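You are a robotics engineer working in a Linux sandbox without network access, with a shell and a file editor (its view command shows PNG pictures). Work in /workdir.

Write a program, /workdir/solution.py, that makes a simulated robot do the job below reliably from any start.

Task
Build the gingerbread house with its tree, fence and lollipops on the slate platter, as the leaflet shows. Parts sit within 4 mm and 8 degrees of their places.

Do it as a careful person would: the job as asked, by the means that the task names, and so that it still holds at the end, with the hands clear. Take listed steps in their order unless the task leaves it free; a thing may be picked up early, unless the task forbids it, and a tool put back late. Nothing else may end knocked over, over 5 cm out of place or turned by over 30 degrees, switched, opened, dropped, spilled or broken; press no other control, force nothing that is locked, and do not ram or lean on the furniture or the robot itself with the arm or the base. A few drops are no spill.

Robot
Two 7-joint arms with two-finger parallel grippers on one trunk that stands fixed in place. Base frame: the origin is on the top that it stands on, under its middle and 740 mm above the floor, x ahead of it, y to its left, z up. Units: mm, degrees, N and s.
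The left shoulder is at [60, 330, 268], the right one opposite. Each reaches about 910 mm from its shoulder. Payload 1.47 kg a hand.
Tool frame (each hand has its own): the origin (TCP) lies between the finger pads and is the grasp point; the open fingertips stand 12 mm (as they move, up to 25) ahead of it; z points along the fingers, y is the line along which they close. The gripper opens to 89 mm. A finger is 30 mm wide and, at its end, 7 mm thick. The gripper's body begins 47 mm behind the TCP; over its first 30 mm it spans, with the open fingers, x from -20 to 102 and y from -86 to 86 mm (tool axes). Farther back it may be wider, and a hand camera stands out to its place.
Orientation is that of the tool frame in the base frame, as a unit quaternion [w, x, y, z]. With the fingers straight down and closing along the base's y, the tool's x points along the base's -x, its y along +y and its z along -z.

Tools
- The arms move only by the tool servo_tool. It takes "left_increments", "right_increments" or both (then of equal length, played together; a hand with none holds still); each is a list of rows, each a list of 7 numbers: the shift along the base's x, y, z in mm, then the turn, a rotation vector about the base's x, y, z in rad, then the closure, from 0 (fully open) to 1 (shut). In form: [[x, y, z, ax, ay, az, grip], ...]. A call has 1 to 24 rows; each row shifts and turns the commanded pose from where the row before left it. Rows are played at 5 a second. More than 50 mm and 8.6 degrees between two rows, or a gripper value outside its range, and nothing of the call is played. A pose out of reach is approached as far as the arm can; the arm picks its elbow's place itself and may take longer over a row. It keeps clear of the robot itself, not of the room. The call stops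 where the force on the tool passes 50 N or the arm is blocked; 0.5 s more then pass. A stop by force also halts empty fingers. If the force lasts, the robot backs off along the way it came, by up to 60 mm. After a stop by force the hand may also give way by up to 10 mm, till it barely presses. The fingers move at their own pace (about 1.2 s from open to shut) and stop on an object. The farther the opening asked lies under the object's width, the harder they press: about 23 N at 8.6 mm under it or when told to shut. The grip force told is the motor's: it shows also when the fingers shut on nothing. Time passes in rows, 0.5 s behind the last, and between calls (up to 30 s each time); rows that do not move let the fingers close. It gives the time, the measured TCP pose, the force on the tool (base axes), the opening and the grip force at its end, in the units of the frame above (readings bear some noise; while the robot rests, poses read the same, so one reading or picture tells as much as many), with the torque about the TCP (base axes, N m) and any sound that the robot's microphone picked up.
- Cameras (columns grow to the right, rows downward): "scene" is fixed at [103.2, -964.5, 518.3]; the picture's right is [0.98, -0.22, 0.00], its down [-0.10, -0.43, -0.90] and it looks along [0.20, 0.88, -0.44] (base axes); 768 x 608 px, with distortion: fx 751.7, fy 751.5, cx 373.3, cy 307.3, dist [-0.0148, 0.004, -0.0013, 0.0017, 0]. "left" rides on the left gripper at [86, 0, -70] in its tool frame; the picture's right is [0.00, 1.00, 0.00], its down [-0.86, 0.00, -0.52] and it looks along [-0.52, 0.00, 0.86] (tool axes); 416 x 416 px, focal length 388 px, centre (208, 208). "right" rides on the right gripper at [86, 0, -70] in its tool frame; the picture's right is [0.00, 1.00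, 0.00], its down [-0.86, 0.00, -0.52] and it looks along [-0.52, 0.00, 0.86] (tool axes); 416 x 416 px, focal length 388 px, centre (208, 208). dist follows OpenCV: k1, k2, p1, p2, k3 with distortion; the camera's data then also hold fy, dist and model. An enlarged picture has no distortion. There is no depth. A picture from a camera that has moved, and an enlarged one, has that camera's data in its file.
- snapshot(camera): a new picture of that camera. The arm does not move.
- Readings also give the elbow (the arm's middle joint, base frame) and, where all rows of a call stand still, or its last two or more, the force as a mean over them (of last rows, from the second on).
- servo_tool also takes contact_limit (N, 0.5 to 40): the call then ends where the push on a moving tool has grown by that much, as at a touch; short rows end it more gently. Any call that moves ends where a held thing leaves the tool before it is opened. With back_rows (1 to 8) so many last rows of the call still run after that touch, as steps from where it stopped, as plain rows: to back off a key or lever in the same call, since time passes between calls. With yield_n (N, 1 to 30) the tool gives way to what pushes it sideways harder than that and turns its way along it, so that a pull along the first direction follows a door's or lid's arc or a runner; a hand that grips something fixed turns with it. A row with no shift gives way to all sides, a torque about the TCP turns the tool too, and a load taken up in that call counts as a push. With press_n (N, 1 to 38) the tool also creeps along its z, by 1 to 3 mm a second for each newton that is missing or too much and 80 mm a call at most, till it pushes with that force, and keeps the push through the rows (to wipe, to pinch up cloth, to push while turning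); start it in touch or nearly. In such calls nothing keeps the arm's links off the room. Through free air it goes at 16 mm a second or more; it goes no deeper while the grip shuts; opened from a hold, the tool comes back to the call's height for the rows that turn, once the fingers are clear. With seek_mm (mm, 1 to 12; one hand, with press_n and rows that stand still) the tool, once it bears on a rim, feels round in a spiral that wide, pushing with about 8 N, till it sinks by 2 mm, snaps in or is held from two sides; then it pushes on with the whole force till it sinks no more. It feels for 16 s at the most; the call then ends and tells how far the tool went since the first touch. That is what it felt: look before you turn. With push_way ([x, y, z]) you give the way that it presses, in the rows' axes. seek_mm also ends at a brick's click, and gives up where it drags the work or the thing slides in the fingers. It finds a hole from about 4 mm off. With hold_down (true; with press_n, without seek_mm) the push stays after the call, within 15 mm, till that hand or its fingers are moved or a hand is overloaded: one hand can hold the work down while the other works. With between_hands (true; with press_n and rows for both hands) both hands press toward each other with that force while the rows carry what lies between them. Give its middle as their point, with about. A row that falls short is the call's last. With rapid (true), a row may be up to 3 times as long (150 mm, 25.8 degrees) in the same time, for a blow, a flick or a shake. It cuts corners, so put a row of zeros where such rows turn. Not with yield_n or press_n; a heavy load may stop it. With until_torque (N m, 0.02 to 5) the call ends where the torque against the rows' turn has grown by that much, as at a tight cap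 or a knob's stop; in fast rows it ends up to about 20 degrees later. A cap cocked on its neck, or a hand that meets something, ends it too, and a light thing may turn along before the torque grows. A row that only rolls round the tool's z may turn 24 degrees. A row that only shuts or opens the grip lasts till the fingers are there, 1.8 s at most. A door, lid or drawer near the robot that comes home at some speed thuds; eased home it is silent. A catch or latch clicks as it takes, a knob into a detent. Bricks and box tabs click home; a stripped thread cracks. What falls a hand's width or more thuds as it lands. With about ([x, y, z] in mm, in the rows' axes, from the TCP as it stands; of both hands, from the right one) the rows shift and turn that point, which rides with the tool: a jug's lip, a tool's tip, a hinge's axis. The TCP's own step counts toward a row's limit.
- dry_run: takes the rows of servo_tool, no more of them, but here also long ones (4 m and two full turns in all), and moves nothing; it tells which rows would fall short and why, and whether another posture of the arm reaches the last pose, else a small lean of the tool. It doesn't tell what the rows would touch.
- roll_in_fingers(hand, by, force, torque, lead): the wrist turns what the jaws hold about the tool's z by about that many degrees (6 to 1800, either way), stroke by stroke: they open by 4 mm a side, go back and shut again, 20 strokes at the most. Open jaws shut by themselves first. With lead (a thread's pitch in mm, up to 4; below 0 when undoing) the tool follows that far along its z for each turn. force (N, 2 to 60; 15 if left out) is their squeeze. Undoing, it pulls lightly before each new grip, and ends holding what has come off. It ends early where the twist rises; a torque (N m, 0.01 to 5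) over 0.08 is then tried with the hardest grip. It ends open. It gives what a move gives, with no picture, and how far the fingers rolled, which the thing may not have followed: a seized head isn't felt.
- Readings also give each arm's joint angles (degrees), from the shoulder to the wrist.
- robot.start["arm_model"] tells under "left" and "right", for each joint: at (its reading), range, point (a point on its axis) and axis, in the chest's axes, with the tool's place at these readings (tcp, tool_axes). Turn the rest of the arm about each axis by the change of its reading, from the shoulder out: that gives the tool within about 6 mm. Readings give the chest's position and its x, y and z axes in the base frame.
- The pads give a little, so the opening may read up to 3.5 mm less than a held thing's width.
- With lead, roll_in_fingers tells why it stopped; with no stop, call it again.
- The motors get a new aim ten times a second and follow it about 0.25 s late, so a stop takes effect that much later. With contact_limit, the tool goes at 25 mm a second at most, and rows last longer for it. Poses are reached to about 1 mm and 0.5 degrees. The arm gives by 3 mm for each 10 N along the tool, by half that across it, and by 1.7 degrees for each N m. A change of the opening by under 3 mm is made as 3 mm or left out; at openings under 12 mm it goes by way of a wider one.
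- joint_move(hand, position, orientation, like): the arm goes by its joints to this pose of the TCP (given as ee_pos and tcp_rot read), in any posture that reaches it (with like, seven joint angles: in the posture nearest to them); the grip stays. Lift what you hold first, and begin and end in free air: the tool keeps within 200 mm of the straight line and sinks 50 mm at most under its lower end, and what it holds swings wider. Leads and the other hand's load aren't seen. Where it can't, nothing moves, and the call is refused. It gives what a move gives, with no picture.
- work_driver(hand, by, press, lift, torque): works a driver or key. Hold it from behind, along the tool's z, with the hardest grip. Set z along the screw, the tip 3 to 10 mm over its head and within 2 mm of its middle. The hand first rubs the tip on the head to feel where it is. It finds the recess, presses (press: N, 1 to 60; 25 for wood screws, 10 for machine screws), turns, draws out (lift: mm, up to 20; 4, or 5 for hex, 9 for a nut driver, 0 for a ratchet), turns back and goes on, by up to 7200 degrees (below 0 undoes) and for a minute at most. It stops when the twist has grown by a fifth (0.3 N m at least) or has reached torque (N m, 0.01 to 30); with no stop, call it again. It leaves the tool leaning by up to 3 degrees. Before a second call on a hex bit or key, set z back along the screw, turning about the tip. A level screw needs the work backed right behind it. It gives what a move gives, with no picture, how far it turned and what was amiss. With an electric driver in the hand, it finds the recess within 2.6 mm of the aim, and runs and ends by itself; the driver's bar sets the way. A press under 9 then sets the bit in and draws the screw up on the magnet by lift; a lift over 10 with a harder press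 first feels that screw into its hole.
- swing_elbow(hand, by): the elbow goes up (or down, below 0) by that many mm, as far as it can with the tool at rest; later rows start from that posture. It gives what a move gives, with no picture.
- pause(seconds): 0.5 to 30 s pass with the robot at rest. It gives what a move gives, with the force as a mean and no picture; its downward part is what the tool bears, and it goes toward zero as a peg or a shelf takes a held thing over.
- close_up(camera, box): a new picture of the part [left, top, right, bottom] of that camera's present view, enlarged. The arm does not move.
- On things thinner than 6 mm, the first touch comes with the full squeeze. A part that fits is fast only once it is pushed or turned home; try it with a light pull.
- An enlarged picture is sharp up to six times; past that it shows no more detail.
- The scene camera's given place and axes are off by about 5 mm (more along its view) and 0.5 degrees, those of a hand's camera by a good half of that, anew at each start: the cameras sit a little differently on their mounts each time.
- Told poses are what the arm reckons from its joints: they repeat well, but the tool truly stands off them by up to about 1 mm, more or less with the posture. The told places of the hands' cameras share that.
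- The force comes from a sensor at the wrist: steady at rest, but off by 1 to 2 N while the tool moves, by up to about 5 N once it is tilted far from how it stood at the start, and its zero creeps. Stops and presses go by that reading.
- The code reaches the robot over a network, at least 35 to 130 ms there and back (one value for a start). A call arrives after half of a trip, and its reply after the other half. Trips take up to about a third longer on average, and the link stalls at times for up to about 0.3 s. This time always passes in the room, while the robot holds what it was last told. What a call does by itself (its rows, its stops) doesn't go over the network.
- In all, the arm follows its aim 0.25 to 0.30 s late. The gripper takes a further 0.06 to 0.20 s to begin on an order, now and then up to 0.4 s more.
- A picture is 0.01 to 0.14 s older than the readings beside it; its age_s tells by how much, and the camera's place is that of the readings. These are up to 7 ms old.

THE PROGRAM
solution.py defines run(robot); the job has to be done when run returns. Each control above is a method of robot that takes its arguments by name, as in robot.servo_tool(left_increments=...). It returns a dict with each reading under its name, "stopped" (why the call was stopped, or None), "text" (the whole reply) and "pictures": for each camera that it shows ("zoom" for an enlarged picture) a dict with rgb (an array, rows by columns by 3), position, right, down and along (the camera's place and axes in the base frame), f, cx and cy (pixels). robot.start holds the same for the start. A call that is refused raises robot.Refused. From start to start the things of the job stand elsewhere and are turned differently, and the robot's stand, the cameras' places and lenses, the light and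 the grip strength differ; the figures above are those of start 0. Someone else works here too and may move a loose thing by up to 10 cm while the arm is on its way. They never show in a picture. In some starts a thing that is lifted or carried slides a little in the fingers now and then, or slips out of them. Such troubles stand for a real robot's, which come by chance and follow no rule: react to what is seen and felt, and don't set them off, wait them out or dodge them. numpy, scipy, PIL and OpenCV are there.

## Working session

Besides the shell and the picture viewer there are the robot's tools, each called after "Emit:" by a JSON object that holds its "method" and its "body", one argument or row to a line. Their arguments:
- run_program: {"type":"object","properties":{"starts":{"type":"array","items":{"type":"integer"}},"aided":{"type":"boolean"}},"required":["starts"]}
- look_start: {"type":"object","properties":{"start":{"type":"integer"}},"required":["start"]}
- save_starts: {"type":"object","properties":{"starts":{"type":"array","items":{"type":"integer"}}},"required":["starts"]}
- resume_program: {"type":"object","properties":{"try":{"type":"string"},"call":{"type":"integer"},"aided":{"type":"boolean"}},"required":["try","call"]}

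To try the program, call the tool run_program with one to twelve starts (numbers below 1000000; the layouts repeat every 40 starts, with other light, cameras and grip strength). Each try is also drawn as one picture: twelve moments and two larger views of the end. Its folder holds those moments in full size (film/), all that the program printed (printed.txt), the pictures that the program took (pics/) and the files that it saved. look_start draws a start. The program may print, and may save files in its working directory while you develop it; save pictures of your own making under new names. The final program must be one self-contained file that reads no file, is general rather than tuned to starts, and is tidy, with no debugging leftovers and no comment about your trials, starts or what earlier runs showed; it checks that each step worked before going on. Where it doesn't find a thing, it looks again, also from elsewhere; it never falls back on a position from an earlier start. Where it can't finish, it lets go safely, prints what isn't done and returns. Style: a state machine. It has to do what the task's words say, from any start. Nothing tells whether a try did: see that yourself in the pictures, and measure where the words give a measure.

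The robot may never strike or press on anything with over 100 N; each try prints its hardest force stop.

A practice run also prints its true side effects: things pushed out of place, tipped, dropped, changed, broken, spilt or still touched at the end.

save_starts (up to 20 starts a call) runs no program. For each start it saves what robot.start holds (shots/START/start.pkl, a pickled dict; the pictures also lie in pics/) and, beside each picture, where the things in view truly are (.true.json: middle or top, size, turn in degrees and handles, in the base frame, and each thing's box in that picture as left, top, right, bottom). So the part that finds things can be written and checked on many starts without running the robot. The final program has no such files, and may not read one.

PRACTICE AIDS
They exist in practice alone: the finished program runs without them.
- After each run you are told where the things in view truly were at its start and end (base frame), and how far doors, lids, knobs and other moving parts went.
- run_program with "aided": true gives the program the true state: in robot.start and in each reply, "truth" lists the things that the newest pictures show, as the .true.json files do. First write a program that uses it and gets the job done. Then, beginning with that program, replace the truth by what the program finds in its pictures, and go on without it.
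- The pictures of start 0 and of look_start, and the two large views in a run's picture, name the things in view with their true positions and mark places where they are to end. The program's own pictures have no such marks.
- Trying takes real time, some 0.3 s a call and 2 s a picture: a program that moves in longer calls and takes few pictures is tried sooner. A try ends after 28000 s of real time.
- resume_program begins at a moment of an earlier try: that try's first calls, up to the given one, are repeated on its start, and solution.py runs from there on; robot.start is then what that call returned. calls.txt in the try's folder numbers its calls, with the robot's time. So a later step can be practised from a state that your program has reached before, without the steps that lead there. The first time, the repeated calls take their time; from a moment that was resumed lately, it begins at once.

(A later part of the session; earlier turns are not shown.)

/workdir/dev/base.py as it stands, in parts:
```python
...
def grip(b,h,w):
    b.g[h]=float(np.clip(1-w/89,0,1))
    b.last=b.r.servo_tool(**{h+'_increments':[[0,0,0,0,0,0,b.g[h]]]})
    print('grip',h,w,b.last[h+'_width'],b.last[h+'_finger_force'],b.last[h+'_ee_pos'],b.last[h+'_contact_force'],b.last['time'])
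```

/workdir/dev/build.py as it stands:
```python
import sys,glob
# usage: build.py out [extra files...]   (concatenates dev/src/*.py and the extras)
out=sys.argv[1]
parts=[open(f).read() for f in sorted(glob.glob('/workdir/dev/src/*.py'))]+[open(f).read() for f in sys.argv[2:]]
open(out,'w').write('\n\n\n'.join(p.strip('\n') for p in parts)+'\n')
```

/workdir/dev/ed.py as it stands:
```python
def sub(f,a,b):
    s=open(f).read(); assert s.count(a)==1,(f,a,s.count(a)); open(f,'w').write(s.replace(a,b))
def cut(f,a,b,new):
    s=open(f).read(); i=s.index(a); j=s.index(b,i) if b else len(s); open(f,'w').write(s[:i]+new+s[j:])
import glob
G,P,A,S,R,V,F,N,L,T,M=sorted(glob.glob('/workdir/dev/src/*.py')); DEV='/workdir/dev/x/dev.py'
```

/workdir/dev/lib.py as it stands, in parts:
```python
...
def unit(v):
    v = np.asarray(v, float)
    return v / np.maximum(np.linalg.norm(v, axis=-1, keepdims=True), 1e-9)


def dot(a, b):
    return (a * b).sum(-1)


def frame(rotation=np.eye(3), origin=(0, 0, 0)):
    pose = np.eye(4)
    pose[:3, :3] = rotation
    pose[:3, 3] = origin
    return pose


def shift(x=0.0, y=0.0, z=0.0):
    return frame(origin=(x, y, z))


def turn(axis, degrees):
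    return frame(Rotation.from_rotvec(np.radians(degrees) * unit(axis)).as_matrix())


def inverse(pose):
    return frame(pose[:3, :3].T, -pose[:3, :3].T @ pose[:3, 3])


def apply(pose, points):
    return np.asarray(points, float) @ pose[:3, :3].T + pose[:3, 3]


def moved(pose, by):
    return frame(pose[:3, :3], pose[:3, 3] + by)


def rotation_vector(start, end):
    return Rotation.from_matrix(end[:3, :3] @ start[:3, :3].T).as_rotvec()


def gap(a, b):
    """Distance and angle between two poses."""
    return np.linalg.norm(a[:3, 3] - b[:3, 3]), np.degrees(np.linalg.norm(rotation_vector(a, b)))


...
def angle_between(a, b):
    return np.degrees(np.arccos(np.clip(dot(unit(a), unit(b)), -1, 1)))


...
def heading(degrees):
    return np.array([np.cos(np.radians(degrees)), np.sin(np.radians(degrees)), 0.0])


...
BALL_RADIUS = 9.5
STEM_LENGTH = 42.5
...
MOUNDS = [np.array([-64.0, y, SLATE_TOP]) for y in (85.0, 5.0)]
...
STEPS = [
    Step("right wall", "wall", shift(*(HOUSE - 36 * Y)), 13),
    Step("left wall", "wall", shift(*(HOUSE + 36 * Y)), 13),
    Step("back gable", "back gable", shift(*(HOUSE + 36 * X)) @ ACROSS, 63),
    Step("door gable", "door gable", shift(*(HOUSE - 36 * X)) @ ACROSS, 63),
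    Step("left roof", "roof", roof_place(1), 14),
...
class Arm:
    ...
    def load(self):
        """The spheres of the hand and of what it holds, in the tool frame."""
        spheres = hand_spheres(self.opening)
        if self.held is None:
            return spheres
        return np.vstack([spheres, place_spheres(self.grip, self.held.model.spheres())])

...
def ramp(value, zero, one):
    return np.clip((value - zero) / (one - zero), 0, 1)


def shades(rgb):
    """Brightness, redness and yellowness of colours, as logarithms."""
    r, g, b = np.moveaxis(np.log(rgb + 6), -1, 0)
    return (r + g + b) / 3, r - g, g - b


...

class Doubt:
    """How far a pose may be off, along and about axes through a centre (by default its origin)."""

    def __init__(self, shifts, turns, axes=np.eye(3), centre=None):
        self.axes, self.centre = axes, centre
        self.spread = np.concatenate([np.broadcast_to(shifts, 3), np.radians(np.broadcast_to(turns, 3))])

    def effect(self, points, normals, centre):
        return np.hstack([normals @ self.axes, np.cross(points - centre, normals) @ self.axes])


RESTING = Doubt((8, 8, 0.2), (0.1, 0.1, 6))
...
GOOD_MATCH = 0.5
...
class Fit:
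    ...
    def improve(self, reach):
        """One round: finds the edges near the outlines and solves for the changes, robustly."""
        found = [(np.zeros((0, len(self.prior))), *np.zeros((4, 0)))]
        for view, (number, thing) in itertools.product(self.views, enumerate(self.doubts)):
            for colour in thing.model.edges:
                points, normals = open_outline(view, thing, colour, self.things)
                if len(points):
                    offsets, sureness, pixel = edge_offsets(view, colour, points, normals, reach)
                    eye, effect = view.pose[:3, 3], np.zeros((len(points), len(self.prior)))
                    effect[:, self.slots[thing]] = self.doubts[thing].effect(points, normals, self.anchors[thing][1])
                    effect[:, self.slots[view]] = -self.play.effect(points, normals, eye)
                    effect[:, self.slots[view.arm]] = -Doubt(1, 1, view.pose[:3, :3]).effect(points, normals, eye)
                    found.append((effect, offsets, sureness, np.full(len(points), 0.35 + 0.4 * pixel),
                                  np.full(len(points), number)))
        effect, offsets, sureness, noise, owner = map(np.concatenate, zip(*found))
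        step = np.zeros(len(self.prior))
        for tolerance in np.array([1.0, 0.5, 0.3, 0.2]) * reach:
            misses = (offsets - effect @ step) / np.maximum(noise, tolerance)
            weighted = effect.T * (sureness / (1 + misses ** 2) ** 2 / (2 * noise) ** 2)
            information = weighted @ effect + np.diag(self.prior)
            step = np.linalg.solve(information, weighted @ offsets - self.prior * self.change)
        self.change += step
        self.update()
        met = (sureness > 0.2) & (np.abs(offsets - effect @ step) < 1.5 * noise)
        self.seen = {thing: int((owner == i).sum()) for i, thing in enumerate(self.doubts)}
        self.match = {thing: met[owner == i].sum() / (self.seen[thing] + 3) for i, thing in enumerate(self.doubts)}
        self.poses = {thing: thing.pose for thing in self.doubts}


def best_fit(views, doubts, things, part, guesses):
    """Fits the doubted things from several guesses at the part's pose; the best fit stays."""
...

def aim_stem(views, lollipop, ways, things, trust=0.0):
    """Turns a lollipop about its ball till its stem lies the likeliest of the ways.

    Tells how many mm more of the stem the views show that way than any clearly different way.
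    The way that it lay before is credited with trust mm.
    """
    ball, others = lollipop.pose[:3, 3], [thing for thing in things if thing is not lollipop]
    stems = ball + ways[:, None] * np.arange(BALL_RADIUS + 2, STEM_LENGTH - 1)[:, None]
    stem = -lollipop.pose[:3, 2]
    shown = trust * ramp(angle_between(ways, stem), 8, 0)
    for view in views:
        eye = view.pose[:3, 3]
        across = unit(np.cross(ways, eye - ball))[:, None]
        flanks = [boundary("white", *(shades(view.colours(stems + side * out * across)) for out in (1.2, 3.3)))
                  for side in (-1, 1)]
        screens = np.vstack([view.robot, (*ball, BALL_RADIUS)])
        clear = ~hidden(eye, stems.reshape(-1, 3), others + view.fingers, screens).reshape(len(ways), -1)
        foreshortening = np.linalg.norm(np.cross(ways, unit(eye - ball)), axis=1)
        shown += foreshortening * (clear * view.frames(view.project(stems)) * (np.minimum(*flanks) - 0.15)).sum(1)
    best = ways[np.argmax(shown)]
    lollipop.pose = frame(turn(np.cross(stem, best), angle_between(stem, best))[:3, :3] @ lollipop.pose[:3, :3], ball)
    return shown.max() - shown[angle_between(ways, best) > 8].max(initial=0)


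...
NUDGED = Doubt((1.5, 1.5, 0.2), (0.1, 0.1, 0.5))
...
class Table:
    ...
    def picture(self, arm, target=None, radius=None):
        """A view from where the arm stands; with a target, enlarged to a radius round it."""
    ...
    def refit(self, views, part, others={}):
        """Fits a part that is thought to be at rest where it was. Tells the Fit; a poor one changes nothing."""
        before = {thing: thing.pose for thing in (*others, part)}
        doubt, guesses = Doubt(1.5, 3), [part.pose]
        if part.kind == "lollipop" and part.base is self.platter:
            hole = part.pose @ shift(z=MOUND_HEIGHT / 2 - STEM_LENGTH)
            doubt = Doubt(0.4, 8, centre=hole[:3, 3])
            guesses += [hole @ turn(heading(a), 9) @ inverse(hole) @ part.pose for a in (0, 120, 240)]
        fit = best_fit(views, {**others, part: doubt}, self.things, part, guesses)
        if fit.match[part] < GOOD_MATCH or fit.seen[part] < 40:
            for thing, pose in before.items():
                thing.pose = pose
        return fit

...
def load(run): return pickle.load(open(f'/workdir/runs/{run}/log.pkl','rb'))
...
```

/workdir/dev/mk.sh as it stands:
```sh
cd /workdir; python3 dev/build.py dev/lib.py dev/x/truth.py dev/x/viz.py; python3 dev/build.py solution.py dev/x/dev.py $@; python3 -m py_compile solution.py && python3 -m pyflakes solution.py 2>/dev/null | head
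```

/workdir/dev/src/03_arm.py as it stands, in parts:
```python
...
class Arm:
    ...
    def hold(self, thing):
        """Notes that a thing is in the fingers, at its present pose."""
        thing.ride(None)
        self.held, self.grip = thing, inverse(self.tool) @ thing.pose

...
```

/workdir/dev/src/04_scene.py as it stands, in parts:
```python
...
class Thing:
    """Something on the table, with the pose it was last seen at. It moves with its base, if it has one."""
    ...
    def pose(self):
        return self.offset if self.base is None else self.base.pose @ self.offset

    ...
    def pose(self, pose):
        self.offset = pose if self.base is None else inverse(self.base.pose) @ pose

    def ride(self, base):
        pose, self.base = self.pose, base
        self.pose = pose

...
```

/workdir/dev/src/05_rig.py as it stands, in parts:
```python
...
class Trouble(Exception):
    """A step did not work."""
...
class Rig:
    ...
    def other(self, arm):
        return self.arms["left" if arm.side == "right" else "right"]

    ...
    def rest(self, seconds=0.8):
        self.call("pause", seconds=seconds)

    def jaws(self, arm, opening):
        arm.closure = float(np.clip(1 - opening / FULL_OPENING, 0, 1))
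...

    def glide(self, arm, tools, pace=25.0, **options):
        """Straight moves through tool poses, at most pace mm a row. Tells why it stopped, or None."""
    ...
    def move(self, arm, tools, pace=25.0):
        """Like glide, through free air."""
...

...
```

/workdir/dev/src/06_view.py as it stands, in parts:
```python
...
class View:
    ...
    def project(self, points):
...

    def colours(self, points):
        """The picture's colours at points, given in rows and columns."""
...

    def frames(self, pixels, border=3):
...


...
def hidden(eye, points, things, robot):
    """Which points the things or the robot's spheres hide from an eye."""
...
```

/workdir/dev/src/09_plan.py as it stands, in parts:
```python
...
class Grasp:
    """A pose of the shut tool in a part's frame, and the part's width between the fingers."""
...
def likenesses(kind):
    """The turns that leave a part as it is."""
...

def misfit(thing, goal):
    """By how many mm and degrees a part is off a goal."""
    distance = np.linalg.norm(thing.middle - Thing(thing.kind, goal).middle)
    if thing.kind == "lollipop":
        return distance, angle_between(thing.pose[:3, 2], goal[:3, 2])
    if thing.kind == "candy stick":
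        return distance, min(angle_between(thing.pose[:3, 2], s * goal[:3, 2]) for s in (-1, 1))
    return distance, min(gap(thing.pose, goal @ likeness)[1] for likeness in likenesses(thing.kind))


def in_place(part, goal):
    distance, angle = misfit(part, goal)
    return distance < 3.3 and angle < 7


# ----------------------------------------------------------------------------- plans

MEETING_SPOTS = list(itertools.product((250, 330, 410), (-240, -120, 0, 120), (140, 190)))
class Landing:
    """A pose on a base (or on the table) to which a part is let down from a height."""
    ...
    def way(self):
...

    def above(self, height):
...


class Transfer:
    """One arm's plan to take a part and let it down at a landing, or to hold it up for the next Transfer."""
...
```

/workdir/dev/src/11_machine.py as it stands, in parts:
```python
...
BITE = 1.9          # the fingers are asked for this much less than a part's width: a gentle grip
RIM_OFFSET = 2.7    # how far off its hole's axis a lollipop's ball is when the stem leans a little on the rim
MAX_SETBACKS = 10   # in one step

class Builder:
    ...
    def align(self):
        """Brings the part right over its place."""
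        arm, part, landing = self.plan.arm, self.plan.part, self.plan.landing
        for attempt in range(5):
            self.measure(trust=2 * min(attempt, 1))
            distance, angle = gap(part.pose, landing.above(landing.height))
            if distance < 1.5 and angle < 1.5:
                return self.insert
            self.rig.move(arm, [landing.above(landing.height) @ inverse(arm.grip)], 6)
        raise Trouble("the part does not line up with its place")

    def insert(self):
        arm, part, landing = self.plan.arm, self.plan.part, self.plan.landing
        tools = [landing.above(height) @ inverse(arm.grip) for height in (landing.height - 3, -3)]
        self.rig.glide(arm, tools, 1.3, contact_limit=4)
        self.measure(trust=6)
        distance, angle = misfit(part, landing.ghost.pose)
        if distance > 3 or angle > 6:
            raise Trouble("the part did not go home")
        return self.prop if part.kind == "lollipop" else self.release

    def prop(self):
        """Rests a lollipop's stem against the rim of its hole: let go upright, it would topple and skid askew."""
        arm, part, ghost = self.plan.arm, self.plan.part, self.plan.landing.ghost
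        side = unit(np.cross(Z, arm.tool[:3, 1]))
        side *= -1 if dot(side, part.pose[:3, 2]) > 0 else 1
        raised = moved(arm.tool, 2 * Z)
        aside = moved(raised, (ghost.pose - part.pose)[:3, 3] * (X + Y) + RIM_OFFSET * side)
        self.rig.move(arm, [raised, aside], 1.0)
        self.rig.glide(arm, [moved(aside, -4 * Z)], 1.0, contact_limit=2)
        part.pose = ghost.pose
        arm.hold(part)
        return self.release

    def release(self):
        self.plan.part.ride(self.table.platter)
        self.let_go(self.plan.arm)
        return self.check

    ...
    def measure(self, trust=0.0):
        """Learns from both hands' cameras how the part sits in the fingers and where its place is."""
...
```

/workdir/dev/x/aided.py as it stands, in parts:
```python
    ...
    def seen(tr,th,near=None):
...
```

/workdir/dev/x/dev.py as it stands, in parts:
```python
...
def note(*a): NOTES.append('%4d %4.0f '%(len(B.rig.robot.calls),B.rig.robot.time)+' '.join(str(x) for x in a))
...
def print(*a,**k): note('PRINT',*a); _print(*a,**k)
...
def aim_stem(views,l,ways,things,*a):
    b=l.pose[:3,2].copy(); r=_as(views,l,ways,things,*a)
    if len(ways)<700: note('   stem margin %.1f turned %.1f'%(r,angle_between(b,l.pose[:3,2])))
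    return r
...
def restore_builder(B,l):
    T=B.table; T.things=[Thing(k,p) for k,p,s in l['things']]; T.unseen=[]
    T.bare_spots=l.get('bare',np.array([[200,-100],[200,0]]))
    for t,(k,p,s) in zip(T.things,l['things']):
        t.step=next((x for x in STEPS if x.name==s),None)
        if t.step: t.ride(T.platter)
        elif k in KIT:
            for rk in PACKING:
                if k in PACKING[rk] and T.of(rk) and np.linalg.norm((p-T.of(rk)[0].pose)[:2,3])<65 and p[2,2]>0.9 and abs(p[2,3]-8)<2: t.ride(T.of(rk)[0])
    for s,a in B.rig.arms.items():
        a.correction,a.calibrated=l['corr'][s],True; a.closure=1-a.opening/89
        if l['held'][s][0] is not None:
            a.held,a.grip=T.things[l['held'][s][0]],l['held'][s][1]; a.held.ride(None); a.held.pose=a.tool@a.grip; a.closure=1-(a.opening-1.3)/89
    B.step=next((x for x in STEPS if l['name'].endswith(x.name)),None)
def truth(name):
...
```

```bash
cd /workdir/dev; cat > x/exp8.py <<'E'
RESUME=('025_start4',128)
def experiment(B):
    np.set_printoptions(precision=2,suppress=True,linewidth=200)
    rig,table=B.rig,B.table; arm=rig.holder; arm.closure=1-17.1/89
    rig.move(arm,[moved(arm.tool,25*Z)],5); rig.rest(); home=arm.tool.copy()
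    for pace in (5,0.5,0.15):
        for rep in range(2):
            out=[]
            for d in (1.1*X,-1.1*X,1.1*Y,-1.1*Y,0*X):
                t=moved(home,d); rig.glide(arm,[t],pace); e0=(arm.tool-t)[:3,3]; rig.rest(0.5); e=(arm.tool-t)[:3,3]
                rig.glide(arm,[t],pace); rig.rest(0.5); e2=(arm.tool-t)[:3,3]
                note('RESULT',pace,d,e0,e,e2,np.degrees(rotation_vector(t,arm.tool)))
E
sh mk.sh dev/x/exp8.py
```

```text
(no output)
```

Emit:
{"method": "resume_program", "body": {
  "try": "025_start4",
  "call": 477,
  "aided": true
}}

```text
start 4: the program ran to its end; ended at 1000 s after 122 calls; force stops 0; side effects: lollipop is still touched; picture: runs/027_start4/film.png
truly, at the start (base frame, mm): slate platter middle [370.0, -110.0, 12.0], turned -90.0 degrees; gingerbread side wall middle [331.0, 145.0, 36.0], turned -105.0 degrees; gingerbread side wall middle [368.0, 136.0, 36.0], turned -105.0 degrees; gingerbread door gable middle [405.0, 126.0, 52.0], turned -105.0 degrees; gingerbread back gable middle [441.0, 116.0, 52.0], turned -105.0 degrees; gingerbread roof panel middle [186.0, -233.0, 11.0], turned 122.0 degrees; striped candy stick middle [243.0, -73.0, 12.0], turned -9.0 degrees; forked tree biscuit middle [424.0, -332.0, 37.0], turned -90.0 degrees; pointed tree biscuit middle [462.0, -332.0, 45.0], turned -90.0 degrees; fence biscuit middle [386.0, -332.0, 26.0], turned -90.0 degrees; orange lollipop middle [314.0, -418.0, 6.0], turned 22.0 degrees; orange lollipop middle [474.0, -234.0, 6.0], turned -127.0 degrees; gingerbread leaflet middle [628.0, -65.0, 133.0], turned -90.0 degrees; wall biscuit holder middle [386.0, 131.0, 9.0], turned -105.0 degrees; garden biscuit holder middle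 [405.0, -332.0, 12.0], turned -90.0 degrees; stick rest middle [243.0, -73.0, 6.0], turned -99.0 degrees
truly, at the end (base frame, mm): slate platter middle [370.0, -110.0, 12.0], turned -90.0 degrees; gingerbread side wall middle [388.0, -101.0, 40.0], turned 180.0 degrees; gingerbread side wall middle [388.0, -29.0, 40.0], turned 180.0 degrees; gingerbread door gable middle [353.0, -64.0, 56.0], turned -90.0 degrees; gingerbread back gable middle [424.0, -64.0, 56.0], turned -90.0 degrees; gingerbread roof panel middle [388.0, -33.0, 90.0], turned -90.0 degrees; gingerbread roof panel middle [389.0, -96.0, 90.0], turned -90.0 degrees; striped candy stick middle [388.0, -64.0, 107.0], turned -90.0 degrees; forked tree biscuit middle [405.0, -188.0, 41.0], turned -89.0 degrees; pointed tree biscuit middle [404.0, -189.0, 49.0], turned 1.0 degrees; fence biscuit middle [318.0, -185.0, 30.0], turned -89.0 degrees; orange lollipop middle [307.0, -25.0, 62.0], turned 21.0 degrees; orange lollipop middle [474.0, -234.0, 6.0], turned -127.0 degrees; stick rest middle [243.0, -73.0, 6.0], turned -99.0 degrees; wall biscuit holder middle [386.0, 131.0, 9.0], turned -104.0 degrees; garden biscuit holder middle [404.0, -332.0, 12.0], turned -90.0 degrees
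```

```bash
cd /workdir; grep RESULT runs/027_start4/notes.txt | cut -c17-
```

```text
 5 [1.1 0.  0. ] [0.1 0.7 0.1] [0.1 0.6 0. ] [-0.1 -0.1 -0.1] [0. 0. 0.]
 5 [-1.1 -0.  -0. ] [-0.3  0.4 -0.1] [-0.2  0.4 -0.1] [-0.3 -0.5 -0.1] [0. 0. 0.]
 5 [0.  1.1 0. ] [ 0.3 -0.1 -0.1] [ 0.1 -0.1 -0.3] [0.3 0.  0.7] [0. 0. 0.]
 5 [-0.  -1.1 -0. ] [-0.5  0.2 -0.4] [-0.5  0.3 -0.3] [ 0.5 -0.1  0.5] [0. 0. 0.]
 5 [0. 0. 0.] [-0.2  0.2 -0.5] [-0.1  0.  -0.6] [-0.1  0.1  0.7] [0. 0. 0.]
 5 [1.1 0.  0. ] [-0.2 -0.3 -0.6] [-0.4 -0.2 -0.5] [-0.4 -0.3 -0.6] [0. 0. 0.]
 5 [-1.1 -0.  -0. ] [0.8 0.3 0.4] [0.9 0.3 0.4] [0.  0.6 0.1] [0. 0. 0.]
 5 [0.  1.1 0. ] [ 0.  -1.   0.2] [-0.1 -0.9  0.2] [0.2 0.1 0.4] [0. 0. 0.]
 5 [-0.  -1.1 -0. ] [-0.3  0.2 -0.8] [-0.3  0.4 -0.7] [-0.4  0.3  0.1] [0. 0. 0.]
 5 [0. 0. 0.] [1.  0.  0.2] [ 0.9 -0.1  0.1] [-0.4 -0.1  0. ] [0. 0. 0.]
 0.5 [1.1 0.  0. ] [-0.5 -0.5 -0.1] [-0.5 -0.5 -0.1] [ 0.6  0.1 -0.1] [0. 0. 0.]
 0.5 [-1.1 -0.  -0. ] [-0.6  0.2  0.7] [-0.4  0.1  0.6] [ 0.4 -0.2 -0.6] [0. 0. 0.]
 0.5 [0.  1.1 0. ] [-0.5 -0.1  0.5] [-0.5 -0.1  0.5] [-0.5 -0.1  0.5] [0. 0. 0.]
 0.5 [-0.  -1.1 -0. ] [ 0.4  0.8 -0.8] [ 0.4  0.8 -0.8] [ 0.1 -0.3  0.5] [0. 0. 0.]
 0.5 [0. 0. 0.] [ 0.2 -0.2 -0.1] [ 0.2 -0.2 -0.1] [ 0.2 -0.2 -0.1] [0. 0. 0.]
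 0.5 [1.1 0.  0. ] [0.4 0.5 0.2] [0.4 0.5 0.2] [-0.7 -0.1 -0.1] [0. 0. 0.]
 0.5 [-1.1 -0.  -0. ] [0.6 0.1 0.3] [0.7 0.1 0.3] [-0.4  0.5  0.1] [0. 0. 0.]
 0.5 [0.  1.1 0. ] [ 0.6 -1.3 -0.4] [ 0.5 -1.3 -0.4] [-0.1  0.2 -0.2] [0. 0. 0.]
 0.5 [-0.  -1.1 -0. ] [-0.8  0.1 -0.4] [-0.8  0.2 -0.3] [ 0.4 -0.1  0.6] [0. 0. 0.]
 0.5 [0. 0. 0.] [ 0.8 -0.1 -0.4] [-0.2  0.3 -0.5] [0.8 0.  0.4] [0. 0. 0.]
 0.15 [1.1 0.  0. ] [-0.4  0.  -0.6] [-0.4  0.  -0.5] [-0.4  0.   0.4] [0. 0. 0.]
 0.15 [-1.1 -0.  -0. ] [ 0.5 -0.7  0.2] [ 0.6 -0.7  0.3] [1.  0.3 0.4] [0. 0. 0.]
 0.15 [0.  1.1 0. ] [-1.  -0.7  0.2] [-1.  -0.7  0.2] [0.2 0.  0.3] [0. 0. 0.]
 0.15 [-0.  -1.1 -0. ] [0.  1.5 0.3] [0.  1.5 0.2] [0.6 0.  0. ] [0. 0. 0.]
 0.15 [0. 0. 0.] [-0.4 -0.5  0.1] [-0.4 -0.5  0.1] [-0.3  0.3  0. ] [0. 0. 0.]
 0.15 [1.1 0.  0. ] [ 0.3  0.9 -0.1] [0.2 1.  0. ] [-0.3  0.  -0.2] [0. 0. 0.]
 0.15 [-1.1 -0.  -0. ] [ 1.1  0.3 -0.1] [ 1.1  0.3 -0.1] [-0.1 -0.4 -0.1] [0. 0. 0.]
 0.15 [0.  1.1 0. ] [ 0.1  0.1 -0.3] [ 0.1  0.1 -0.3] [ 0.1  0.1 -0.3] [0. 0. 0.]
 0.15 [-0.  -1.1 -0. ] [-0.6  0.3 -0.8] [-0.5  0.4 -0.7] [0.5 0.3 0.5] [0. 0. 0.]
 0.15 [0. 0. 0.] [-0.7 -0.7  0.5] [-0.6 -0.7  0.5] [ 0.7  0.  -0.5] [0. 0. 0.]
```

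```bash
cd /workdir/dev; cat > e2.py <<'E'
from ed import *
cut(F,'class Doubt:','    def effect(self','''class Doubt:
    """How far a pose may be off, along and about axes through a centre (by default its origin).

    With colours, only the edges of these colours are to settle it.
    """

    def __init__(self, shifts, turns, axes=np.eye(3), centre=None, colours=None):
        self.axes, self.centre, self.colours = axes, centre, colours
        self.spread = np.concatenate([np.broadcast_to(shifts, 3), np.radians(np.broadcast_to(turns, 3))])

''')
sub(F,"            for colour in thing.model.edges:","            for colour in self.doubts[thing].colours or thing.model.edges:")
cut(F,'def aim_stem(',None,'''def stem_signs(view, points, across):
    """How much the view looks like a lollipop's stem at points: plain, with an edge on either flank."""
    _, red, yellow = shades(view.colours(points))
    flanks = []
    for side in (-1, 1):
        inner, outer = (np.array(shades(view.colours(points + side * out * across))) for out in (1.75, 2.75))
        flanks.append(ramp(np.linalg.norm((inner - outer).T * (1, 2, 2), axis=-1).T, 0.08, 0.4))
    return ramp(np.abs(red) + np.abs(yellow), 1.0, 0.7) * np.minimum(*flanks) - 0.15


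def aim_stem(views, lollipop, ways, things, trust=0.0):
    """Turns a lollipop about its ball till its stem lies the likeliest of the ways.

    Tells how many mm more of the stem the views show that way than any clearly different way.
    The way that it lay before is credited with trust mm.
    """
    ball, others = lollipop.pose[:3, 3], [thing for thing in things if thing is not lollipop]
    stems = ball + ways[:, None] * np.arange(BALL_RADIUS + 2, STEM_LENGTH - 1)[:, None]
    stem = -lollipop.pose[:3, 2]
    shown = trust * ramp(angle_between(ways, stem), 12, 3)
    for view in views:
        eye = view.pose[:3, 3]
        across = np.cross(ways, unit(eye - ball))
        screens = np.vstack([view.robot, (*ball, BALL_RADIUS)])
        clear = ~hidden(eye, stems.reshape(-1, 3), others + view.fingers, screens).reshape(len(ways), -1)
        signs = clear * view.frames(view.project(stems)) * stem_signs(view, stems, unit(across)[:, None])
        shown += np.linalg.norm(across, axis=1) * signs.sum(1)
    alike = angle_between(ways, ways[np.argmax(shown)]) < 8
    best = unit((alike * np.exp(shown - shown.max())) @ ways)
    lollipop.pose = frame(turn(np.cross(stem, best), angle_between(stem, best))[:3, :3] @ lollipop.pose[:3, :3], ball)
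    return shown.max() - shown[~alike].max(initial=0)


def fit_held(views, arm, doubts, things, trust=0.0):
    """Fits what a hand holds, which may have slid and swung between the pads. Tells whether that is sure."""
    part, pads = arm.held, arm.pads()
    axes, centre = pads[:3, :3], pads[:3, 3]
    slips = [np.eye(4), shift(z=7), shift(-7), shift(7)]
    if part.kind == "lollipop":
        doubt = Doubt((3, 1, 4), 0.01, axes, colours=["candy"])
    else:
        doubt = Doubt((3, 1, 4), (2, 5, 3), axes, centre)
        slips[1:1] = [turn(Y, -10), turn(Y, 10)]
        slips += [turn(Y, side * swing) for swing in (20, 32, 45, 60) for side in (-1, 1)]
    fit = best_fit(views, {**doubts, part: doubt}, things, part, [pads @ slip @ inverse(pads) @ part.pose for slip in slips])
    if min(fit.match.values()) < GOOD_MATCH or part.kind != "lollipop":
        return min(fit.match.values()) >= GOOD_MATCH
    ways = [axes @ turn(Y, swing)[:3, :3] @ unit(side * Y - arm.grip[:3, 2])
            for swing in range(-45, 46) for side in np.linspace(-0.06, 0.06, 7)]
    return aim_stem(views, part, np.array(ways), things, trust) > 6
''')
sub(T,"doubt = Doubt(0.4, 8, centre=hole[:3, 3])",'doubt = Doubt(0.4, 8, centre=hole[:3, 3], colours=["candy"])')
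cut(L,'def misfit(','# ----------------------------------------------------------------------------- plans','''def misfit(thing, goal):
    """By how many mm and degrees a part is off a goal."""
    if thing.kind == "lollipop":
        return gap(thing.pose, goal)[0], angle_between(thing.pose[:3, 2], goal[:3, 2])
    distance = np.linalg.norm(thing.middle - Thing(thing.kind, goal).middle)
    if thing.kind == "candy stick":
        return distance, min(angle_between(thing.pose[:3, 2], s * goal[:3, 2]) for s in (-1, 1))
    return distance, min(gap(thing.pose, goal @ likeness)[1] for likeness in likenesses(thing.kind))


def in_place(part, goal):
    """A lollipop is judged by its ball, and strictly: once it leans, it sinks on till it jams in its hole."""
    distance, angle = misfit(part, goal)
    return distance < 2.2 and angle < 12 if part.kind == "lollipop" else distance < 3.3 and angle < 7


''')
sub(M,"RIM_OFFSET = 2.7    # how far off its hole's axis a lollipop's ball is when the stem leans a little on the rim\n","")
cut(M,'    def insert(self):','    def release(self):','''    def insert(self):
        """Lets the part down till it touches; a lollipop only till its stem is well in the hole."""
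        arm, part, landing = self.plan.arm, self.plan.part, self.plan.landing
        lollipop = part.kind == "lollipop"
        tools = [landing.above(height) @ inverse(arm.grip) for height in (landing.height - 3, 1.5 if lollipop else -3)]
        self.rig.glide(arm, tools, 1.3, contact_limit=4)
        self.measure(trust=10)
        part.pose = moved(part.pose, -max(dot(part.middle - landing.ghost.middle, landing.way), 0) * landing.way)
        distance, angle = misfit(part, landing.ghost.pose)
        if distance > (5 if lollipop else 3) or angle > (11 if lollipop else 6):
            raise Trouble("the part did not go home")
        return self.balance if lollipop else self.release

    def balance(self):
        """Stands a lollipop on the flat end of its stem, with the ball right over the hole."""
        arm, part, goal = self.plan.arm, self.plan.part, self.plan.landing.ghost.pose
        for _ in range(6):
            self.rig.glide(arm, [moved(arm.tool, (goal - part.pose)[:3, 3])], 1.0, contact_limit=3)
            if gap(part.pose, goal)[0] < 0.5:
                break
        part.pose = goal
        arm.hold(part)
        return self.release

''')
sub(M,"self.measure(trust=2 * min(attempt, 1))","self.measure(trust=3 * min(attempt, 1))")
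sub(DEV,"    if len(ways)<700:","    if len(ways)<900:")
sub(DEV,"    B.step=next((x for x in STEPS if l['name']","    for a in B.rig.arms.values(): a.floor=66\n    B.step=next((x for x in STEPS if l['name']")
E
python3 e2.py
cat > x/exp9.py <<'E'
RESUME=('025_start4',128)
def experiment(B):
    rig,table=B.rig,B.table; arm=rig.holder; part=arm.held; other=rig.other(arm)
    arm.closure=1-17.1/89
    grasp=Grasp(inverse(arm.grip),19,0,15)
    landing=Landing('lollipop',B.goal(B.step),19,table.platter)
    tilt=lambda:[t['tilt'] for t in truth('lolli') if t['centre'][2]>20]
    step=B.step; home=arm.tool.copy(); rng=np.random.default_rng(1); B.watching=True
    for k in range(10):
        B.plan=Transfer(0,arm,part,grasp,landing,None,None); out=[]
        rig.move(arm,[moved(arm.tool,2*Z),moved(arm.tool,2*Z+rng.uniform(0,4.5)*heading(rng.uniform(0,360)))],2)
        rig.move(arm,[moved(arm.tool,30*Z)],8)
        B.align(); out.append(('aligned',tilt())); B.insert(); out.append(('in',tilt())); B.balance(); tool=arm.tool.copy()
        table.picture(arm); out.append(('bal',tilt()))
        part.ride(table.platter); arm.held=None; rig.jaws(arm,27); rig.rest(3)
        views=[table.picture(arm),table.picture(other,part.middle,95)]; fit=table.refit(views,part,{table.platter:NUDGED})
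        note('RESULT',*out,'-> true',tilt(),'misfit %.1f %.1f'%misfit(part,B.goal(step)),'m%.2f/%d'%(fit.match[part],fit.seen[part]))
        rig.move(arm,[moved(home,part.pose[:3,3]-apply(home,inverse(grasp.tool)[:3,3]))],2)
        rig.jaws(arm,17.1); arm.hold(part)
E
sh mk.sh dev/x/exp9.py
```

```text
(no output)
```

Emit:
{"method": "resume_program", "body": {
  "try": "025_start4",
  "call": 477,
  "aided": true
}}

```text
start 4: the program ran to its end; ended at 1528 s after 464 calls; force stops 0; side effects: lollipop is still touched; picture: runs/028_start4/film.png
truly, at the start (base frame, mm): slate platter middle [370.0, -110.0, 12.0], turned -90.0 degrees; gingerbread side wall middle [331.0, 145.0, 36.0], turned -105.0 degrees; gingerbread side wall middle [368.0, 136.0, 36.0], turned -105.0 degrees; gingerbread door gable middle [405.0, 126.0, 52.0], turned -105.0 degrees; gingerbread back gable middle [441.0, 116.0, 52.0], turned -105.0 degrees; gingerbread roof panel middle [186.0, -233.0, 11.0], turned 122.0 degrees; striped candy stick middle [243.0, -73.0, 12.0], turned -9.0 degrees; forked tree biscuit middle [424.0, -332.0, 37.0], turned -90.0 degrees; pointed tree biscuit middle [462.0, -332.0, 45.0], turned -90.0 degrees; fence biscuit middle [386.0, -332.0, 26.0], turned -90.0 degrees; orange lollipop middle [314.0, -418.0, 6.0], turned 22.0 degrees; orange lollipop middle [474.0, -234.0, 6.0], turned -127.0 degrees; gingerbread leaflet middle [628.0, -65.0, 133.0], turned -90.0 degrees; wall biscuit holder middle [386.0, 131.0, 9.0], turned -105.0 degrees; garden biscuit holder middle [405.0, -332.0, 12.0], turned -90.0 degrees; stick rest middle [243.0, -73.0, 6.0], turned -99.0 degrees
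truly, at the end (base frame, mm): slate platter middle [370.0, -110.0, 12.0], turned -90.0 degrees; gingerbread side wall middle [388.0, -101.0, 40.0], turned 180.0 degrees; gingerbread side wall middle [388.0, -29.0, 40.0], turned 180.0 degrees; gingerbread door gable middle [353.0, -64.0, 56.0], turned -90.0 degrees; gingerbread back gable middle [424.0, -64.0, 56.0], turned -90.0 degrees; gingerbread roof panel middle [388.0, -33.0, 90.0], turned -90.0 degrees; gingerbread roof panel middle [389.0, -96.0, 90.0], turned -90.0 degrees; striped candy stick middle [388.0, -64.0, 107.0], turned -90.0 degrees; forked tree biscuit middle [405.0, -188.0, 41.0], turned -89.0 degrees; pointed tree biscuit middle [404.0, -189.0, 49.0], turned 1.0 degrees; fence biscuit middle [318.0, -185.0, 30.0], turned -89.0 degrees; orange lollipop middle [306.0, -22.0, 38.0], turned 76.0 degrees; orange lollipop middle [474.0, -234.0, 6.0], turned -127.0 degrees; stick rest middle [243.0, -73.0, 6.0], turned -99.0 degrees; wall biscuit holder middle [386.0, 131.0, 9.0], turned -104.0 degrees; gingerbread leaflet middle [628.0, -65.0, 133.0], turned -90.0 degrees
```

```bash
cd /workdir; grep -E "RESULT|stem|PRINT" runs/028_start4/notes.txt | cut -c11-
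```

```text
   stem margin 1.5 turned 4.6
   stem margin 6.1 turned 3.3
   stem margin 16.7 turned 1.3
   stem margin 11.8 turned 1.2
RESULT ('aligned', [1]) ('in', [0]) ('bal', [0]) -> true [0] misfit 0.2 0.4 m0.84/94
   stem margin 2.0 turned 4.6
   stem margin 7.0 turned 2.2
   stem margin 3.9 turned 0.2
   stem margin 8.5 turned 1.5
   stem margin 7.6 turned 1.6
RESULT ('aligned', [1]) ('in', [0]) ('bal', [0]) -> true [5] misfit 3.3 5.0 m0.93/118
   stem margin 1.7 turned 6.2
   stem margin 8.3 turned 1.0
   stem margin 4.9 turned 1.6
   stem margin 6.7 turned 0.8
   stem margin 6.2 turned 0.5
RESULT ('aligned', [1]) ('in', [0]) ('bal', [0]) -> true [8] misfit 4.9 7.4 m0.97/106
   stem margin 1.3 turned 12.5
   stem margin 8.7 turned 6.1
   stem margin 8.1 turned 1.6
   stem margin 5.9 turned 1.0
   stem margin 8.3 turned 2.3
   stem margin 3.1 turned 1.7
   stem margin 9.7 turned 0.1
   stem margin 5.1 turned 0.5
   stem margin 7.0 turned 1.6
RESULT ('aligned', [1]) ('in', [1]) ('bal', [2]) -> true [0] misfit 1.0 1.2 m0.97/116
   stem margin 3.7 turned 3.2
   stem margin 10.9 turned 3.0
   stem margin 4.3 turned 0.9
   stem margin 5.5 turned 1.3
   stem margin 14.1 turned 1.5
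   stem margin 7.3 turned 0.9
   stem margin 3.4 turned 0.4
   stem margin 5.9 turned 0.7
   stem margin 7.0 turned 0.9
RESULT ('aligned', [1]) ('in', [0]) ('bal', [0]) -> true [9] misfit 6.2 9.3 m0.89/87
   stem margin 2.6 turned 1.4
   stem margin 3.3 turned 3.1
   stem margin 15.9 turned 3.5
   stem margin 3.0 turned 1.3
   stem margin 11.0 turned 0.5
   stem margin 5.1 turned 0.9
   stem margin 6.9 turned 1.4
RESULT ('aligned', [1]) ('in', [1]) ('bal', [1]) -> true [1] misfit 0.5 0.9 m0.97/116
   stem margin 2.0 turned 1.9
   stem margin 6.0 turned 3.0
   stem margin 8.4 turned 3.5
   stem margin 1.1 turned 1.6
   stem margin 2.0 turned 2.3
   stem margin 6.9 turned 0.3
   stem margin 6.2 turned 1.2
RESULT ('aligned', [0]) ('in', [1]) ('bal', [0]) -> true [10] misfit 6.4 9.9 m0.93/87
   stem margin 5.8 turned 1.7
   stem margin 12.6 turned 1.3
   stem margin 3.6 turned 1.0
   stem margin 11.5 turned 1.3
   stem margin 7.0 turned 0.8
   stem margin 5.5 turned 0.5
   stem margin 7.6 turned 1.5
RESULT ('aligned', [1]) ('in', [1]) ('bal', [1]) -> true [9] misfit 6.4 10.0 m0.97/116
   stem margin 2.3 turned 3.6
   stem margin 8.7 turned 1.4
   stem margin 5.3 turned 0.5
   stem margin 5.2 turned 1.1
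   stem margin 11.9 turned 4.2
   stem margin 1.1 turned 3.3
   stem margin 14.5 turned 1.6
   stem margin 2.1 turned 0.5
   stem margin 19.6 turned 4.7
   stem margin 19.8 turned 1.0
   stem margin 12.2 turned 0.5
RESULT ('aligned', [1]) ('in', [1]) ('bal', [1]) -> true [3] misfit 3.1 4.4 m0.92/73
   stem margin 15.6 turned 0.5
   stem margin 17.5 turned 1.0
   stem margin 9.4 turned 1.2
RESULT ('aligned', [1]) ('in', [1]) ('bal', [0]) -> true [10] misfit 6.4 10.3 m0.77/67
```

```bash
cd /workdir/dev; python3 - <<'E'
from lib import *
D=load('028_start4')
np.set_printoptions(precision=1,suppress=True,linewidth=200)
for F in D['fits']:
    l=D['log'][F['views'][0]]
    if l['held']['right'][0] is None and F['things'][1][0]=='lollipop':
        P,Lp=F['things'][0][1],F['things'][1][1]; tool=l['tools']['right']; y=unit(tool[:3,1]*(X+Y)); x=np.cross(y,Z)
        o=Lp[:3,3]-apply(P,MOUNDS[0]+STEM_LENGTH*Z); c=l['call']
        w=[(r['right_width'],r['right_finger_force'],r['right_ee_pos'],r['right_contact_force']) for n,a,r in D['calls'][c-8:c] if not isinstance(r,str) and 'right_width' in r]
        print('off x %.1f y %.1f z %.1f'%(o@x,o@y,o[2]),w[0],w[-1][2:])
print(tool[:3,:3],x)
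print([ (n,a) for n,a,r in D['calls'][c-8:c]])
E
```

```text
off x -0.2 y -0.0 z -0.1 (18.4, 2.4, [288.0, -26.2, 57.2], [0.3, 0.2, 0.2]) ([288.0, -26.2, 57.1], [0.2, 0.1, 0.2])
off x 2.3 y 2.4 z 0.1 (18.4, 2.5, [296.5, -8.8, 59.0], [0.6, -0.1, 0.8]) ([296.4, -8.8, 57.8], [0.4, -0.2, 0.7])
off x 1.2 y 4.8 z -0.1 (18.4, 2.5, [298.3, -10.8, 60.2], [0.2, 0.5, 0.1]) ([297.6, -10.4, 61.4], [0.3, -0.1, 0.2])
off x 0.4 y -0.9 z 0.2 (18.4, 2.3, [299.5, -11.6, 62.9], [0.1, -0.1, 2.5]) ([298.3, -11.1, 62.3], [0.6, 0.2, 0.3])
off x 6.2 y -0.7 z -0.5 (18.4, 2.7, [296.1, -9.1, 58.0], [0.3, -0.2, 0.4]) ([296.8, -10.3, 58.0], [0.3, 0.1, 0.4])
off x 0.4 y 0.3 z 0.2 (18.4, 2.5, [297.4, -10.0, 63.2], [0.1, -0.1, 0.4]) ([297.5, -9.9, 62.2], [0.1, 0.2, 0.1])
off x 6.1 y 2.0 z -0.5 (18.4, 3.1, [296.6, -9.5, 58.9], [0.0, 0.4, 0.5]) ([296.7, -9.4, 57.8], [-0.1, 0.1, -0.1])
off x 6.2 y -1.5 z -0.3 (18.4, 2.4, [298.2, -10.4, 63.9], [-0.1, 0.2, 0.1]) ([298.2, -10.5, 63.9], [-0.1, -0.1, -0.2])
off x -2.0 y -2.3 z 0.1 (18.4, 2.7, [296.2, -10.5, 61.6], [0.3, -0.1, 2.6]) ([297.0, -10.5, 60.5], [-0.1, 0.3, -0.3])
off x 5.0 y -3.9 z -0.7 (18.4, 2.3, [296.8, -9.1, 58.7], [0.3, -0.2, 1.8]) ([296.4, -9.8, 57.4], [0.0, -0.1, -0.4])
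[[ 0.3 -0.9  0.4]
 [-0.6 -0.5 -0.6]
 [ 0.8 -0.1 -0.7]] [-0.5  0.9  0. ]
[('servo_tool', {'right_increments': [[-0.06150708301771601, -0.1101536640327474, -0.6963037533456067, 0.0, 0.0, 0.0, 0.8078651685393259], [-0.06150708301771601, -0.1101536640327474, -0.6963037533456067, 0.0, 0.0, 0.0, 0.8078651685393259]], 'contact_limit': 3}), ('servo_tool', {'right_increments': [[-0.21988691511359093, -0.5056828706797987, -0.7394101504376422, 0.0, 0.0, 0.0, 0.8078651685393259]], 'contact_limit': 3}), ('pause', {'seconds': 0.8}), ('snapshot', {'camera': 'right'}), ('servo_tool', {'right_increments': [[0, 0, 0, 0, 0, 0, 0.696629213483146]]}), ('pause', {'seconds': 3}), ('pause', {'seconds': 0.8}), ('snapshot', {'camera': 'right'})]
```

```bash
cd /workdir/dev; grep -h "TRUE tilt" ../runs/0{19,20,21,22,23,24,25}_*/notes.txt | cut -c11-80 | head -40; cat > x/exp10.py <<'E'
RESUME=('025_start4',128)
def trials(B,arm,part,rel,variants,n):
    rig,table=B.rig,B.table; goal=B.goal(B.step)
    tilt=lambda:[t['tilt'] for t in truth('lolli') if t['centre'][2]>20][0]
    y=unit(rel[:3,1]*(X+Y)); x=np.cross(y,Z)
    def look():
        part.pose=goal; table.refit([table.picture(arm)],part); return (part.pose-goal)[:3,3]
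    o=look()
    for k in range(n):
        v=variants[k%len(variants)]
        def go(p,tol=0.45):
            for _ in range(5):
                t=moved(rel,goal[:3,3]+p)
                if gap(arm.tool,t)[0]<tol: break
                rig.glide(arm,[t],1.5)
        go(o,0.8); rig.jaws(arm,17.1); d=(arm.tool-moved(rel,goal[:3,3]+o))[:3,3]; d=d-y*dot(d,y)
        aim=-0.6*unit(o*(X+Y)) if np.linalg.norm(o)>2 else o
        go(aim+d+0.3*Z)
        if 'press' in v: rig.glide(arm,[moved(arm.tool,-2.5*Z)],0.5,contact_limit=1.5)
        f=rig.robot.last[arm.side+'_contact_force']
        table.picture(arm); t0=tilt()
        if 'two' in v: rig.jaws(arm,20.2); rig.rest(1.0)
        w=arm.opening
        rig.jaws(arm,27); rig.rest(1.5); o=look()
        note('RESULT',v,'before',t0,'fz',f[2],'w',w,'-> true',tilt(),'x %.1f y %.1f'%(o@x,o@y))
def experiment(B):
    rig,table=B.rig,B.table; arm=rig.holder; part=arm.held
    arm.closure=1-17.1/89; B.watching=True
    B.plan=Transfer(0,arm,part,None,Landing('lollipop',B.goal(B.step),19,table.platter),None,None)
    B.measure(trust=10); note('RESULT grip',arm.grip[:3,3],arm.tool[:3,2])
    rel=moved(arm.tool,-part.pose[:3,3]); part.ride(table.platter); arm.held=None; rig.jaws(arm,27)
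    trials(B,arm,part,rel,['plain','press','two','press two'],40)
E
sh mk.sh dev/x/exp10.py
```

```text
check  misfit 1.9 4.0 TRUE tilt [3, 80] cpu 0
check  misfit 2.0 5.4 TRUE tilt [3, 4] cpu 0
check  misfit 3.4 9.2 TRUE tilt [9, 80] cpu 4
check  misfit 3.5 9.5 TRUE tilt [9, 80] cpu 2
check  misfit 3.4 10.4 TRUE tilt [10, 80] cpu 2
check  misfit 2.0 5.6 TRUE tilt [5, 80] cpu 0
check  misfit 3.4 10.0 TRUE tilt [5, 10] cpu 3
check  misfit 3.5 10.0 TRUE tilt [5, 10] cpu 5
check  misfit 2.3 6.7 TRUE tilt [6, 8] cpu 1
check  misfit 3.4 8.6 TRUE tilt [7, 9] cpu 2
check  misfit 3.3 9.9 TRUE tilt [9, 80] cpu 6
check  misfit 3.4 9.7 TRUE tilt [9, 80] cpu 2
check  misfit 3.2 9.4 TRUE tilt [8, 80] cpu 6grep: ../runs/020_*/notes.txt: No such file or directory
grep: ../runs/021_*/notes.txt: No such file or directory
grep: ../runs/022_*/notes.txt: No such file or directory
grep: ../runs/023_*/notes.txt: No such file or directory
grep: ../runs/024_*/notes.txt: No such file or directory
```

Emit:
{"method": "resume_program", "body": {
  "try": "025_start4",
  "call": 477,
  "aided": true
}}

```text
start 4: the program ran to its end; ended at 1402 s after 495 calls; force stops 0; side effects: none; picture: runs/029_start4/film.png
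truly, at the start (base frame, mm): slate platter middle [370.0, -110.0, 12.0], turned -90.0 degrees; gingerbread side wall middle [331.0, 145.0, 36.0], turned -105.0 degrees; gingerbread side wall middle [368.0, 136.0, 36.0], turned -105.0 degrees; gingerbread door gable middle [405.0, 126.0, 52.0], turned -105.0 degrees; gingerbread back gable middle [441.0, 116.0, 52.0], turned -105.0 degrees; gingerbread roof panel middle [186.0, -233.0, 11.0], turned 122.0 degrees; striped candy stick middle [243.0, -73.0, 12.0], turned -9.0 degrees; forked tree biscuit middle [424.0, -332.0, 37.0], turned -90.0 degrees; pointed tree biscuit middle [462.0, -332.0, 45.0], turned -90.0 degrees; fence biscuit middle [386.0, -332.0, 26.0], turned -90.0 degrees; orange lollipop middle [314.0, -418.0, 6.0], turned 22.0 degrees; orange lollipop middle [474.0, -234.0, 6.0], turned -127.0 degrees; gingerbread leaflet middle [628.0, -65.0, 133.0], turned -90.0 degrees; wall biscuit holder middle [386.0, 131.0, 9.0], turned -105.0 degrees; garden biscuit holder middle [405.0, -332.0, 12.0], turned -90.0 degrees; stick rest middle [243.0, -73.0, 6.0], turned -99.0 degrees
truly, at the end (base frame, mm): slate platter middle [370.0, -110.0, 12.0], turned -90.0 degrees; gingerbread side wall middle [388.0, -101.0, 40.0], turned -180.0 degrees; gingerbread side wall middle [388.0, -29.0, 40.0], turned 180.0 degrees; gingerbread door gable middle [353.0, -64.0, 56.0], turned -90.0 degrees; gingerbread back gable middle [424.0, -64.0, 56.0], turned -90.0 degrees; gingerbread roof panel middle [388.0, -33.0, 90.0], turned -90.0 degrees; gingerbread roof panel middle [389.0, -96.0, 90.0], turned -90.0 degrees; striped candy stick middle [388.0, -64.0, 107.0], turned -90.0 degrees; forked tree biscuit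 middle [405.0, -188.0, 41.0], turned -89.0 degrees; pointed tree biscuit middle [404.0, -189.0, 49.0], turned 1.0 degrees; fence biscuit middle [318.0, -185.0, 30.0], turned -89.0 degrees; orange lollipop middle [306.0, -25.0, 38.0], turned 23.0 degrees; orange lollipop middle [474.0, -234.0, 6.0], turned -127.0 degrees; stick rest middle [243.0, -73.0, 6.0], turned -99.0 degrees; wall biscuit holder middle [386.0, 131.0, 9.0], turned -104.0 degrees; orange biscuit cutter middle [295.0, 270.0, 16.0], turned -21.0 degrees
```

```bash
cd /workdir; grep -E "RESULT|PRINT" runs/029_start4/notes.txt | cut -c18- | sort -s -k1,2
```

```text
grip [10.6 -0.  16.1] [ 0.4 -0.6 -0.7]
plain before 1 fz 0.2 w 18.4 -> true 8 x -0.6 y -5.1
plain before 1 fz 0.6 w 18.4 -> true 10 x -5.2 y -4.1
plain before 0 fz 0.5 w 18.4 -> true 0 x -0.3 y 0.5
plain before 2 fz 0.1 w 18.4 -> true 9 x 5.0 y -3.0
plain before 1 fz 0.2 w 18.4 -> true 0 x 0.1 y 0.3
plain before 1 fz 0.3 w 18.4 -> true 10 x 5.6 y -2.5
plain before 1 fz -0.2 w 18.4 -> true 8 x 2.2 y -4.5
plain before 1 fz -0.3 w 18.4 -> true 0 x -0.1 y -0.6
plain before 0 fz 0.1 w 18.4 -> true 1 x -0.5 y -0.4
plain before 2 fz 1.4 w 18.4 -> true 9 x -3.1 y -5.4
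press before 2 fz 0.7 w 18.4 -> true 8 x -3.5 y -4.4
press before 2 fz 0.7 w 18.4 -> true 8 x 2.9 y -4.5
press before 1 fz 0.6 w 18.4 -> true 8 x -3.4 y -4.1
press before 0 fz 0.6 w 18.4 -> true 7 x 2.9 y 3.6
press before 1 fz 0.5 w 18.4 -> true 6 x -2.5 y 3.3
press before 2 fz 0.5 w 18.4 -> true 10 x -6.0 y 2.3
press before 2 fz 0.4 w 18.4 -> true 9 x 5.7 y -1.0
press before 2 fz 0.2 w 18.4 -> true 7 x 0.7 y -4.7
press before 1 fz 0.3 w 18.4 -> true 0 x 0.2 y 0.7
press before 1 fz 0.5 w 18.4 -> true 1 x -0.5 y -0.1
press two before 1 fz 0.4 w 20.8 -> true 8 x -5.5 y -1.6
press two before 0 fz 0.6 w 20.8 -> true 0 x -0.3 y 0.4
press two before 2 fz 0.4 w 20.8 -> true 7 x 0.2 y -4.9
press two before 1 fz 1.3 w 20.8 -> true 10 x -5.6 y -3.3
press two before 1 fz 0.2 w 20.8 -> true 4 x 2.6 y -1.5
press two before 1 fz 0.4 w 20.8 -> true 4 x -2.9 y 0.0
press two before 0 fz 0.0 w 20.8 -> true 5 x 2.9 y -1.2
press two before 1 fz 0.4 w 20.8 -> true 0 x -0.1 y 0.5
press two before 0 fz 0.3 w 20.8 -> true 4 x 0.9 y 2.4
press two before 0 fz 0.5 w 20.8 -> true 0 x -0.2 y -0.2
two before 1 fz 0.4 w 20.8 -> true 0 x 0.2 y 0.2
two before 1 fz 0.7 w 20.8 -> true 0 x -0.4 y 0.5
two before 0 fz 0.4 w 20.8 -> true 0 x -0.3 y 0.2
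two before 1 fz 0.7 w 20.8 -> true 9 x 6.0 y -0.0
two before 0 fz 0.1 w 20.8 -> true 5 x 0.4 y -3.3
two before 1 fz -0.1 w 20.8 -> true 0 x -0.2 y -0.2
two before 1 fz 0.2 w 20.8 -> true 9 x -4.0 y -4.4
two before 1 fz 0.6 w 20.8 -> true 8 x -3.4 y -3.8
two before 1 fz 0.3 w 20.8 -> true 0 x -0.1 y -0.3
two before 1 fz -0.4 w 20.8 -> true 7 x -1.4 y -4.6
```

```bash
cd /workdir/dev; python3 - <<'E'
from lib import *
for run in ['019_start0','019_start3','019_start4','019_start10','025_start1','025_start4']:
    D=load(run); ser={}
    for l in D['log']:
        tm=next(r['time'] for n,a,r in D['calls'][l['call']-1::-1] if not isinstance(r,str) and 'time' in r)
        held=any(h[0] is not None and l['things'][h[0]][0]=='lollipop' and np.linalg.norm(0)==0 for h in l['held'].values())
        hp=[l['things'][h[0]][1][:3,3] for h in l['held'].values() if h[0] is not None]
        for t in l['truth'] or []:
            if 'lolli' in t['name'] and 35<t['centre'][2]<40 and t['tilt']<15:
                k=tuple(np.round(np.array(t['centre'][:2])/40)); k=next((q for q in ser if np.linalg.norm(np.array(q)-t['centre'][:2])<20),tuple(t['centre'][:2]))
                h=any(np.linalg.norm(p[:2]-k)<15 for p in hp)
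                ser.setdefault(k,[]).append((tm,'H' if h else t['tilt']))
    for k,s in ser.items():
        out=[]
        for i,(tm,v) in enumerate(s):
            if i==0 or v!=s[i-1][1] or i==len(s)-1 or s[i+1][1]=='H' and v!='H': out.append('%d:%s'%(tm,v))
        print(run,k,' '.join(out))
E
```

```text
019_start0 (321.0, -23.0) 754:H 764:10 816:10
019_start0 (319.0, -103.0) 809:H 815:2 816:2
019_start3 (354.0, -24.0) 875:H 881:9 1735:9
019_start10 (362.0, -224.0) 864:H 871:9 925:9
019_start10 (353.0, -303.0) 917:H 924:0 925:0
025_start1 (335.0, -36.0) 792:H 810:3 892:3
025_start1 (334.0, -116.0) 854:H 864:4 892:4
025_start4 (306.0, -25.0) 833:H 843:9 1047:9 1089:H 1099:10 1172:10 1254:H 1266:5 2009:6 2119:7 2199:9 2286:9 2555:H 2573:9 2647:9 2675:H 2687:9 2755:9 2951:H 2994:8 3055:8
025_start4 (306.0, -105.0) 1363:H 1392:10 1476:10 1811:H 1831:10 1904:10 1991:H 2009:8 2081:8 2108:H 2119:9 2189:9 2216:H 2230:H
```

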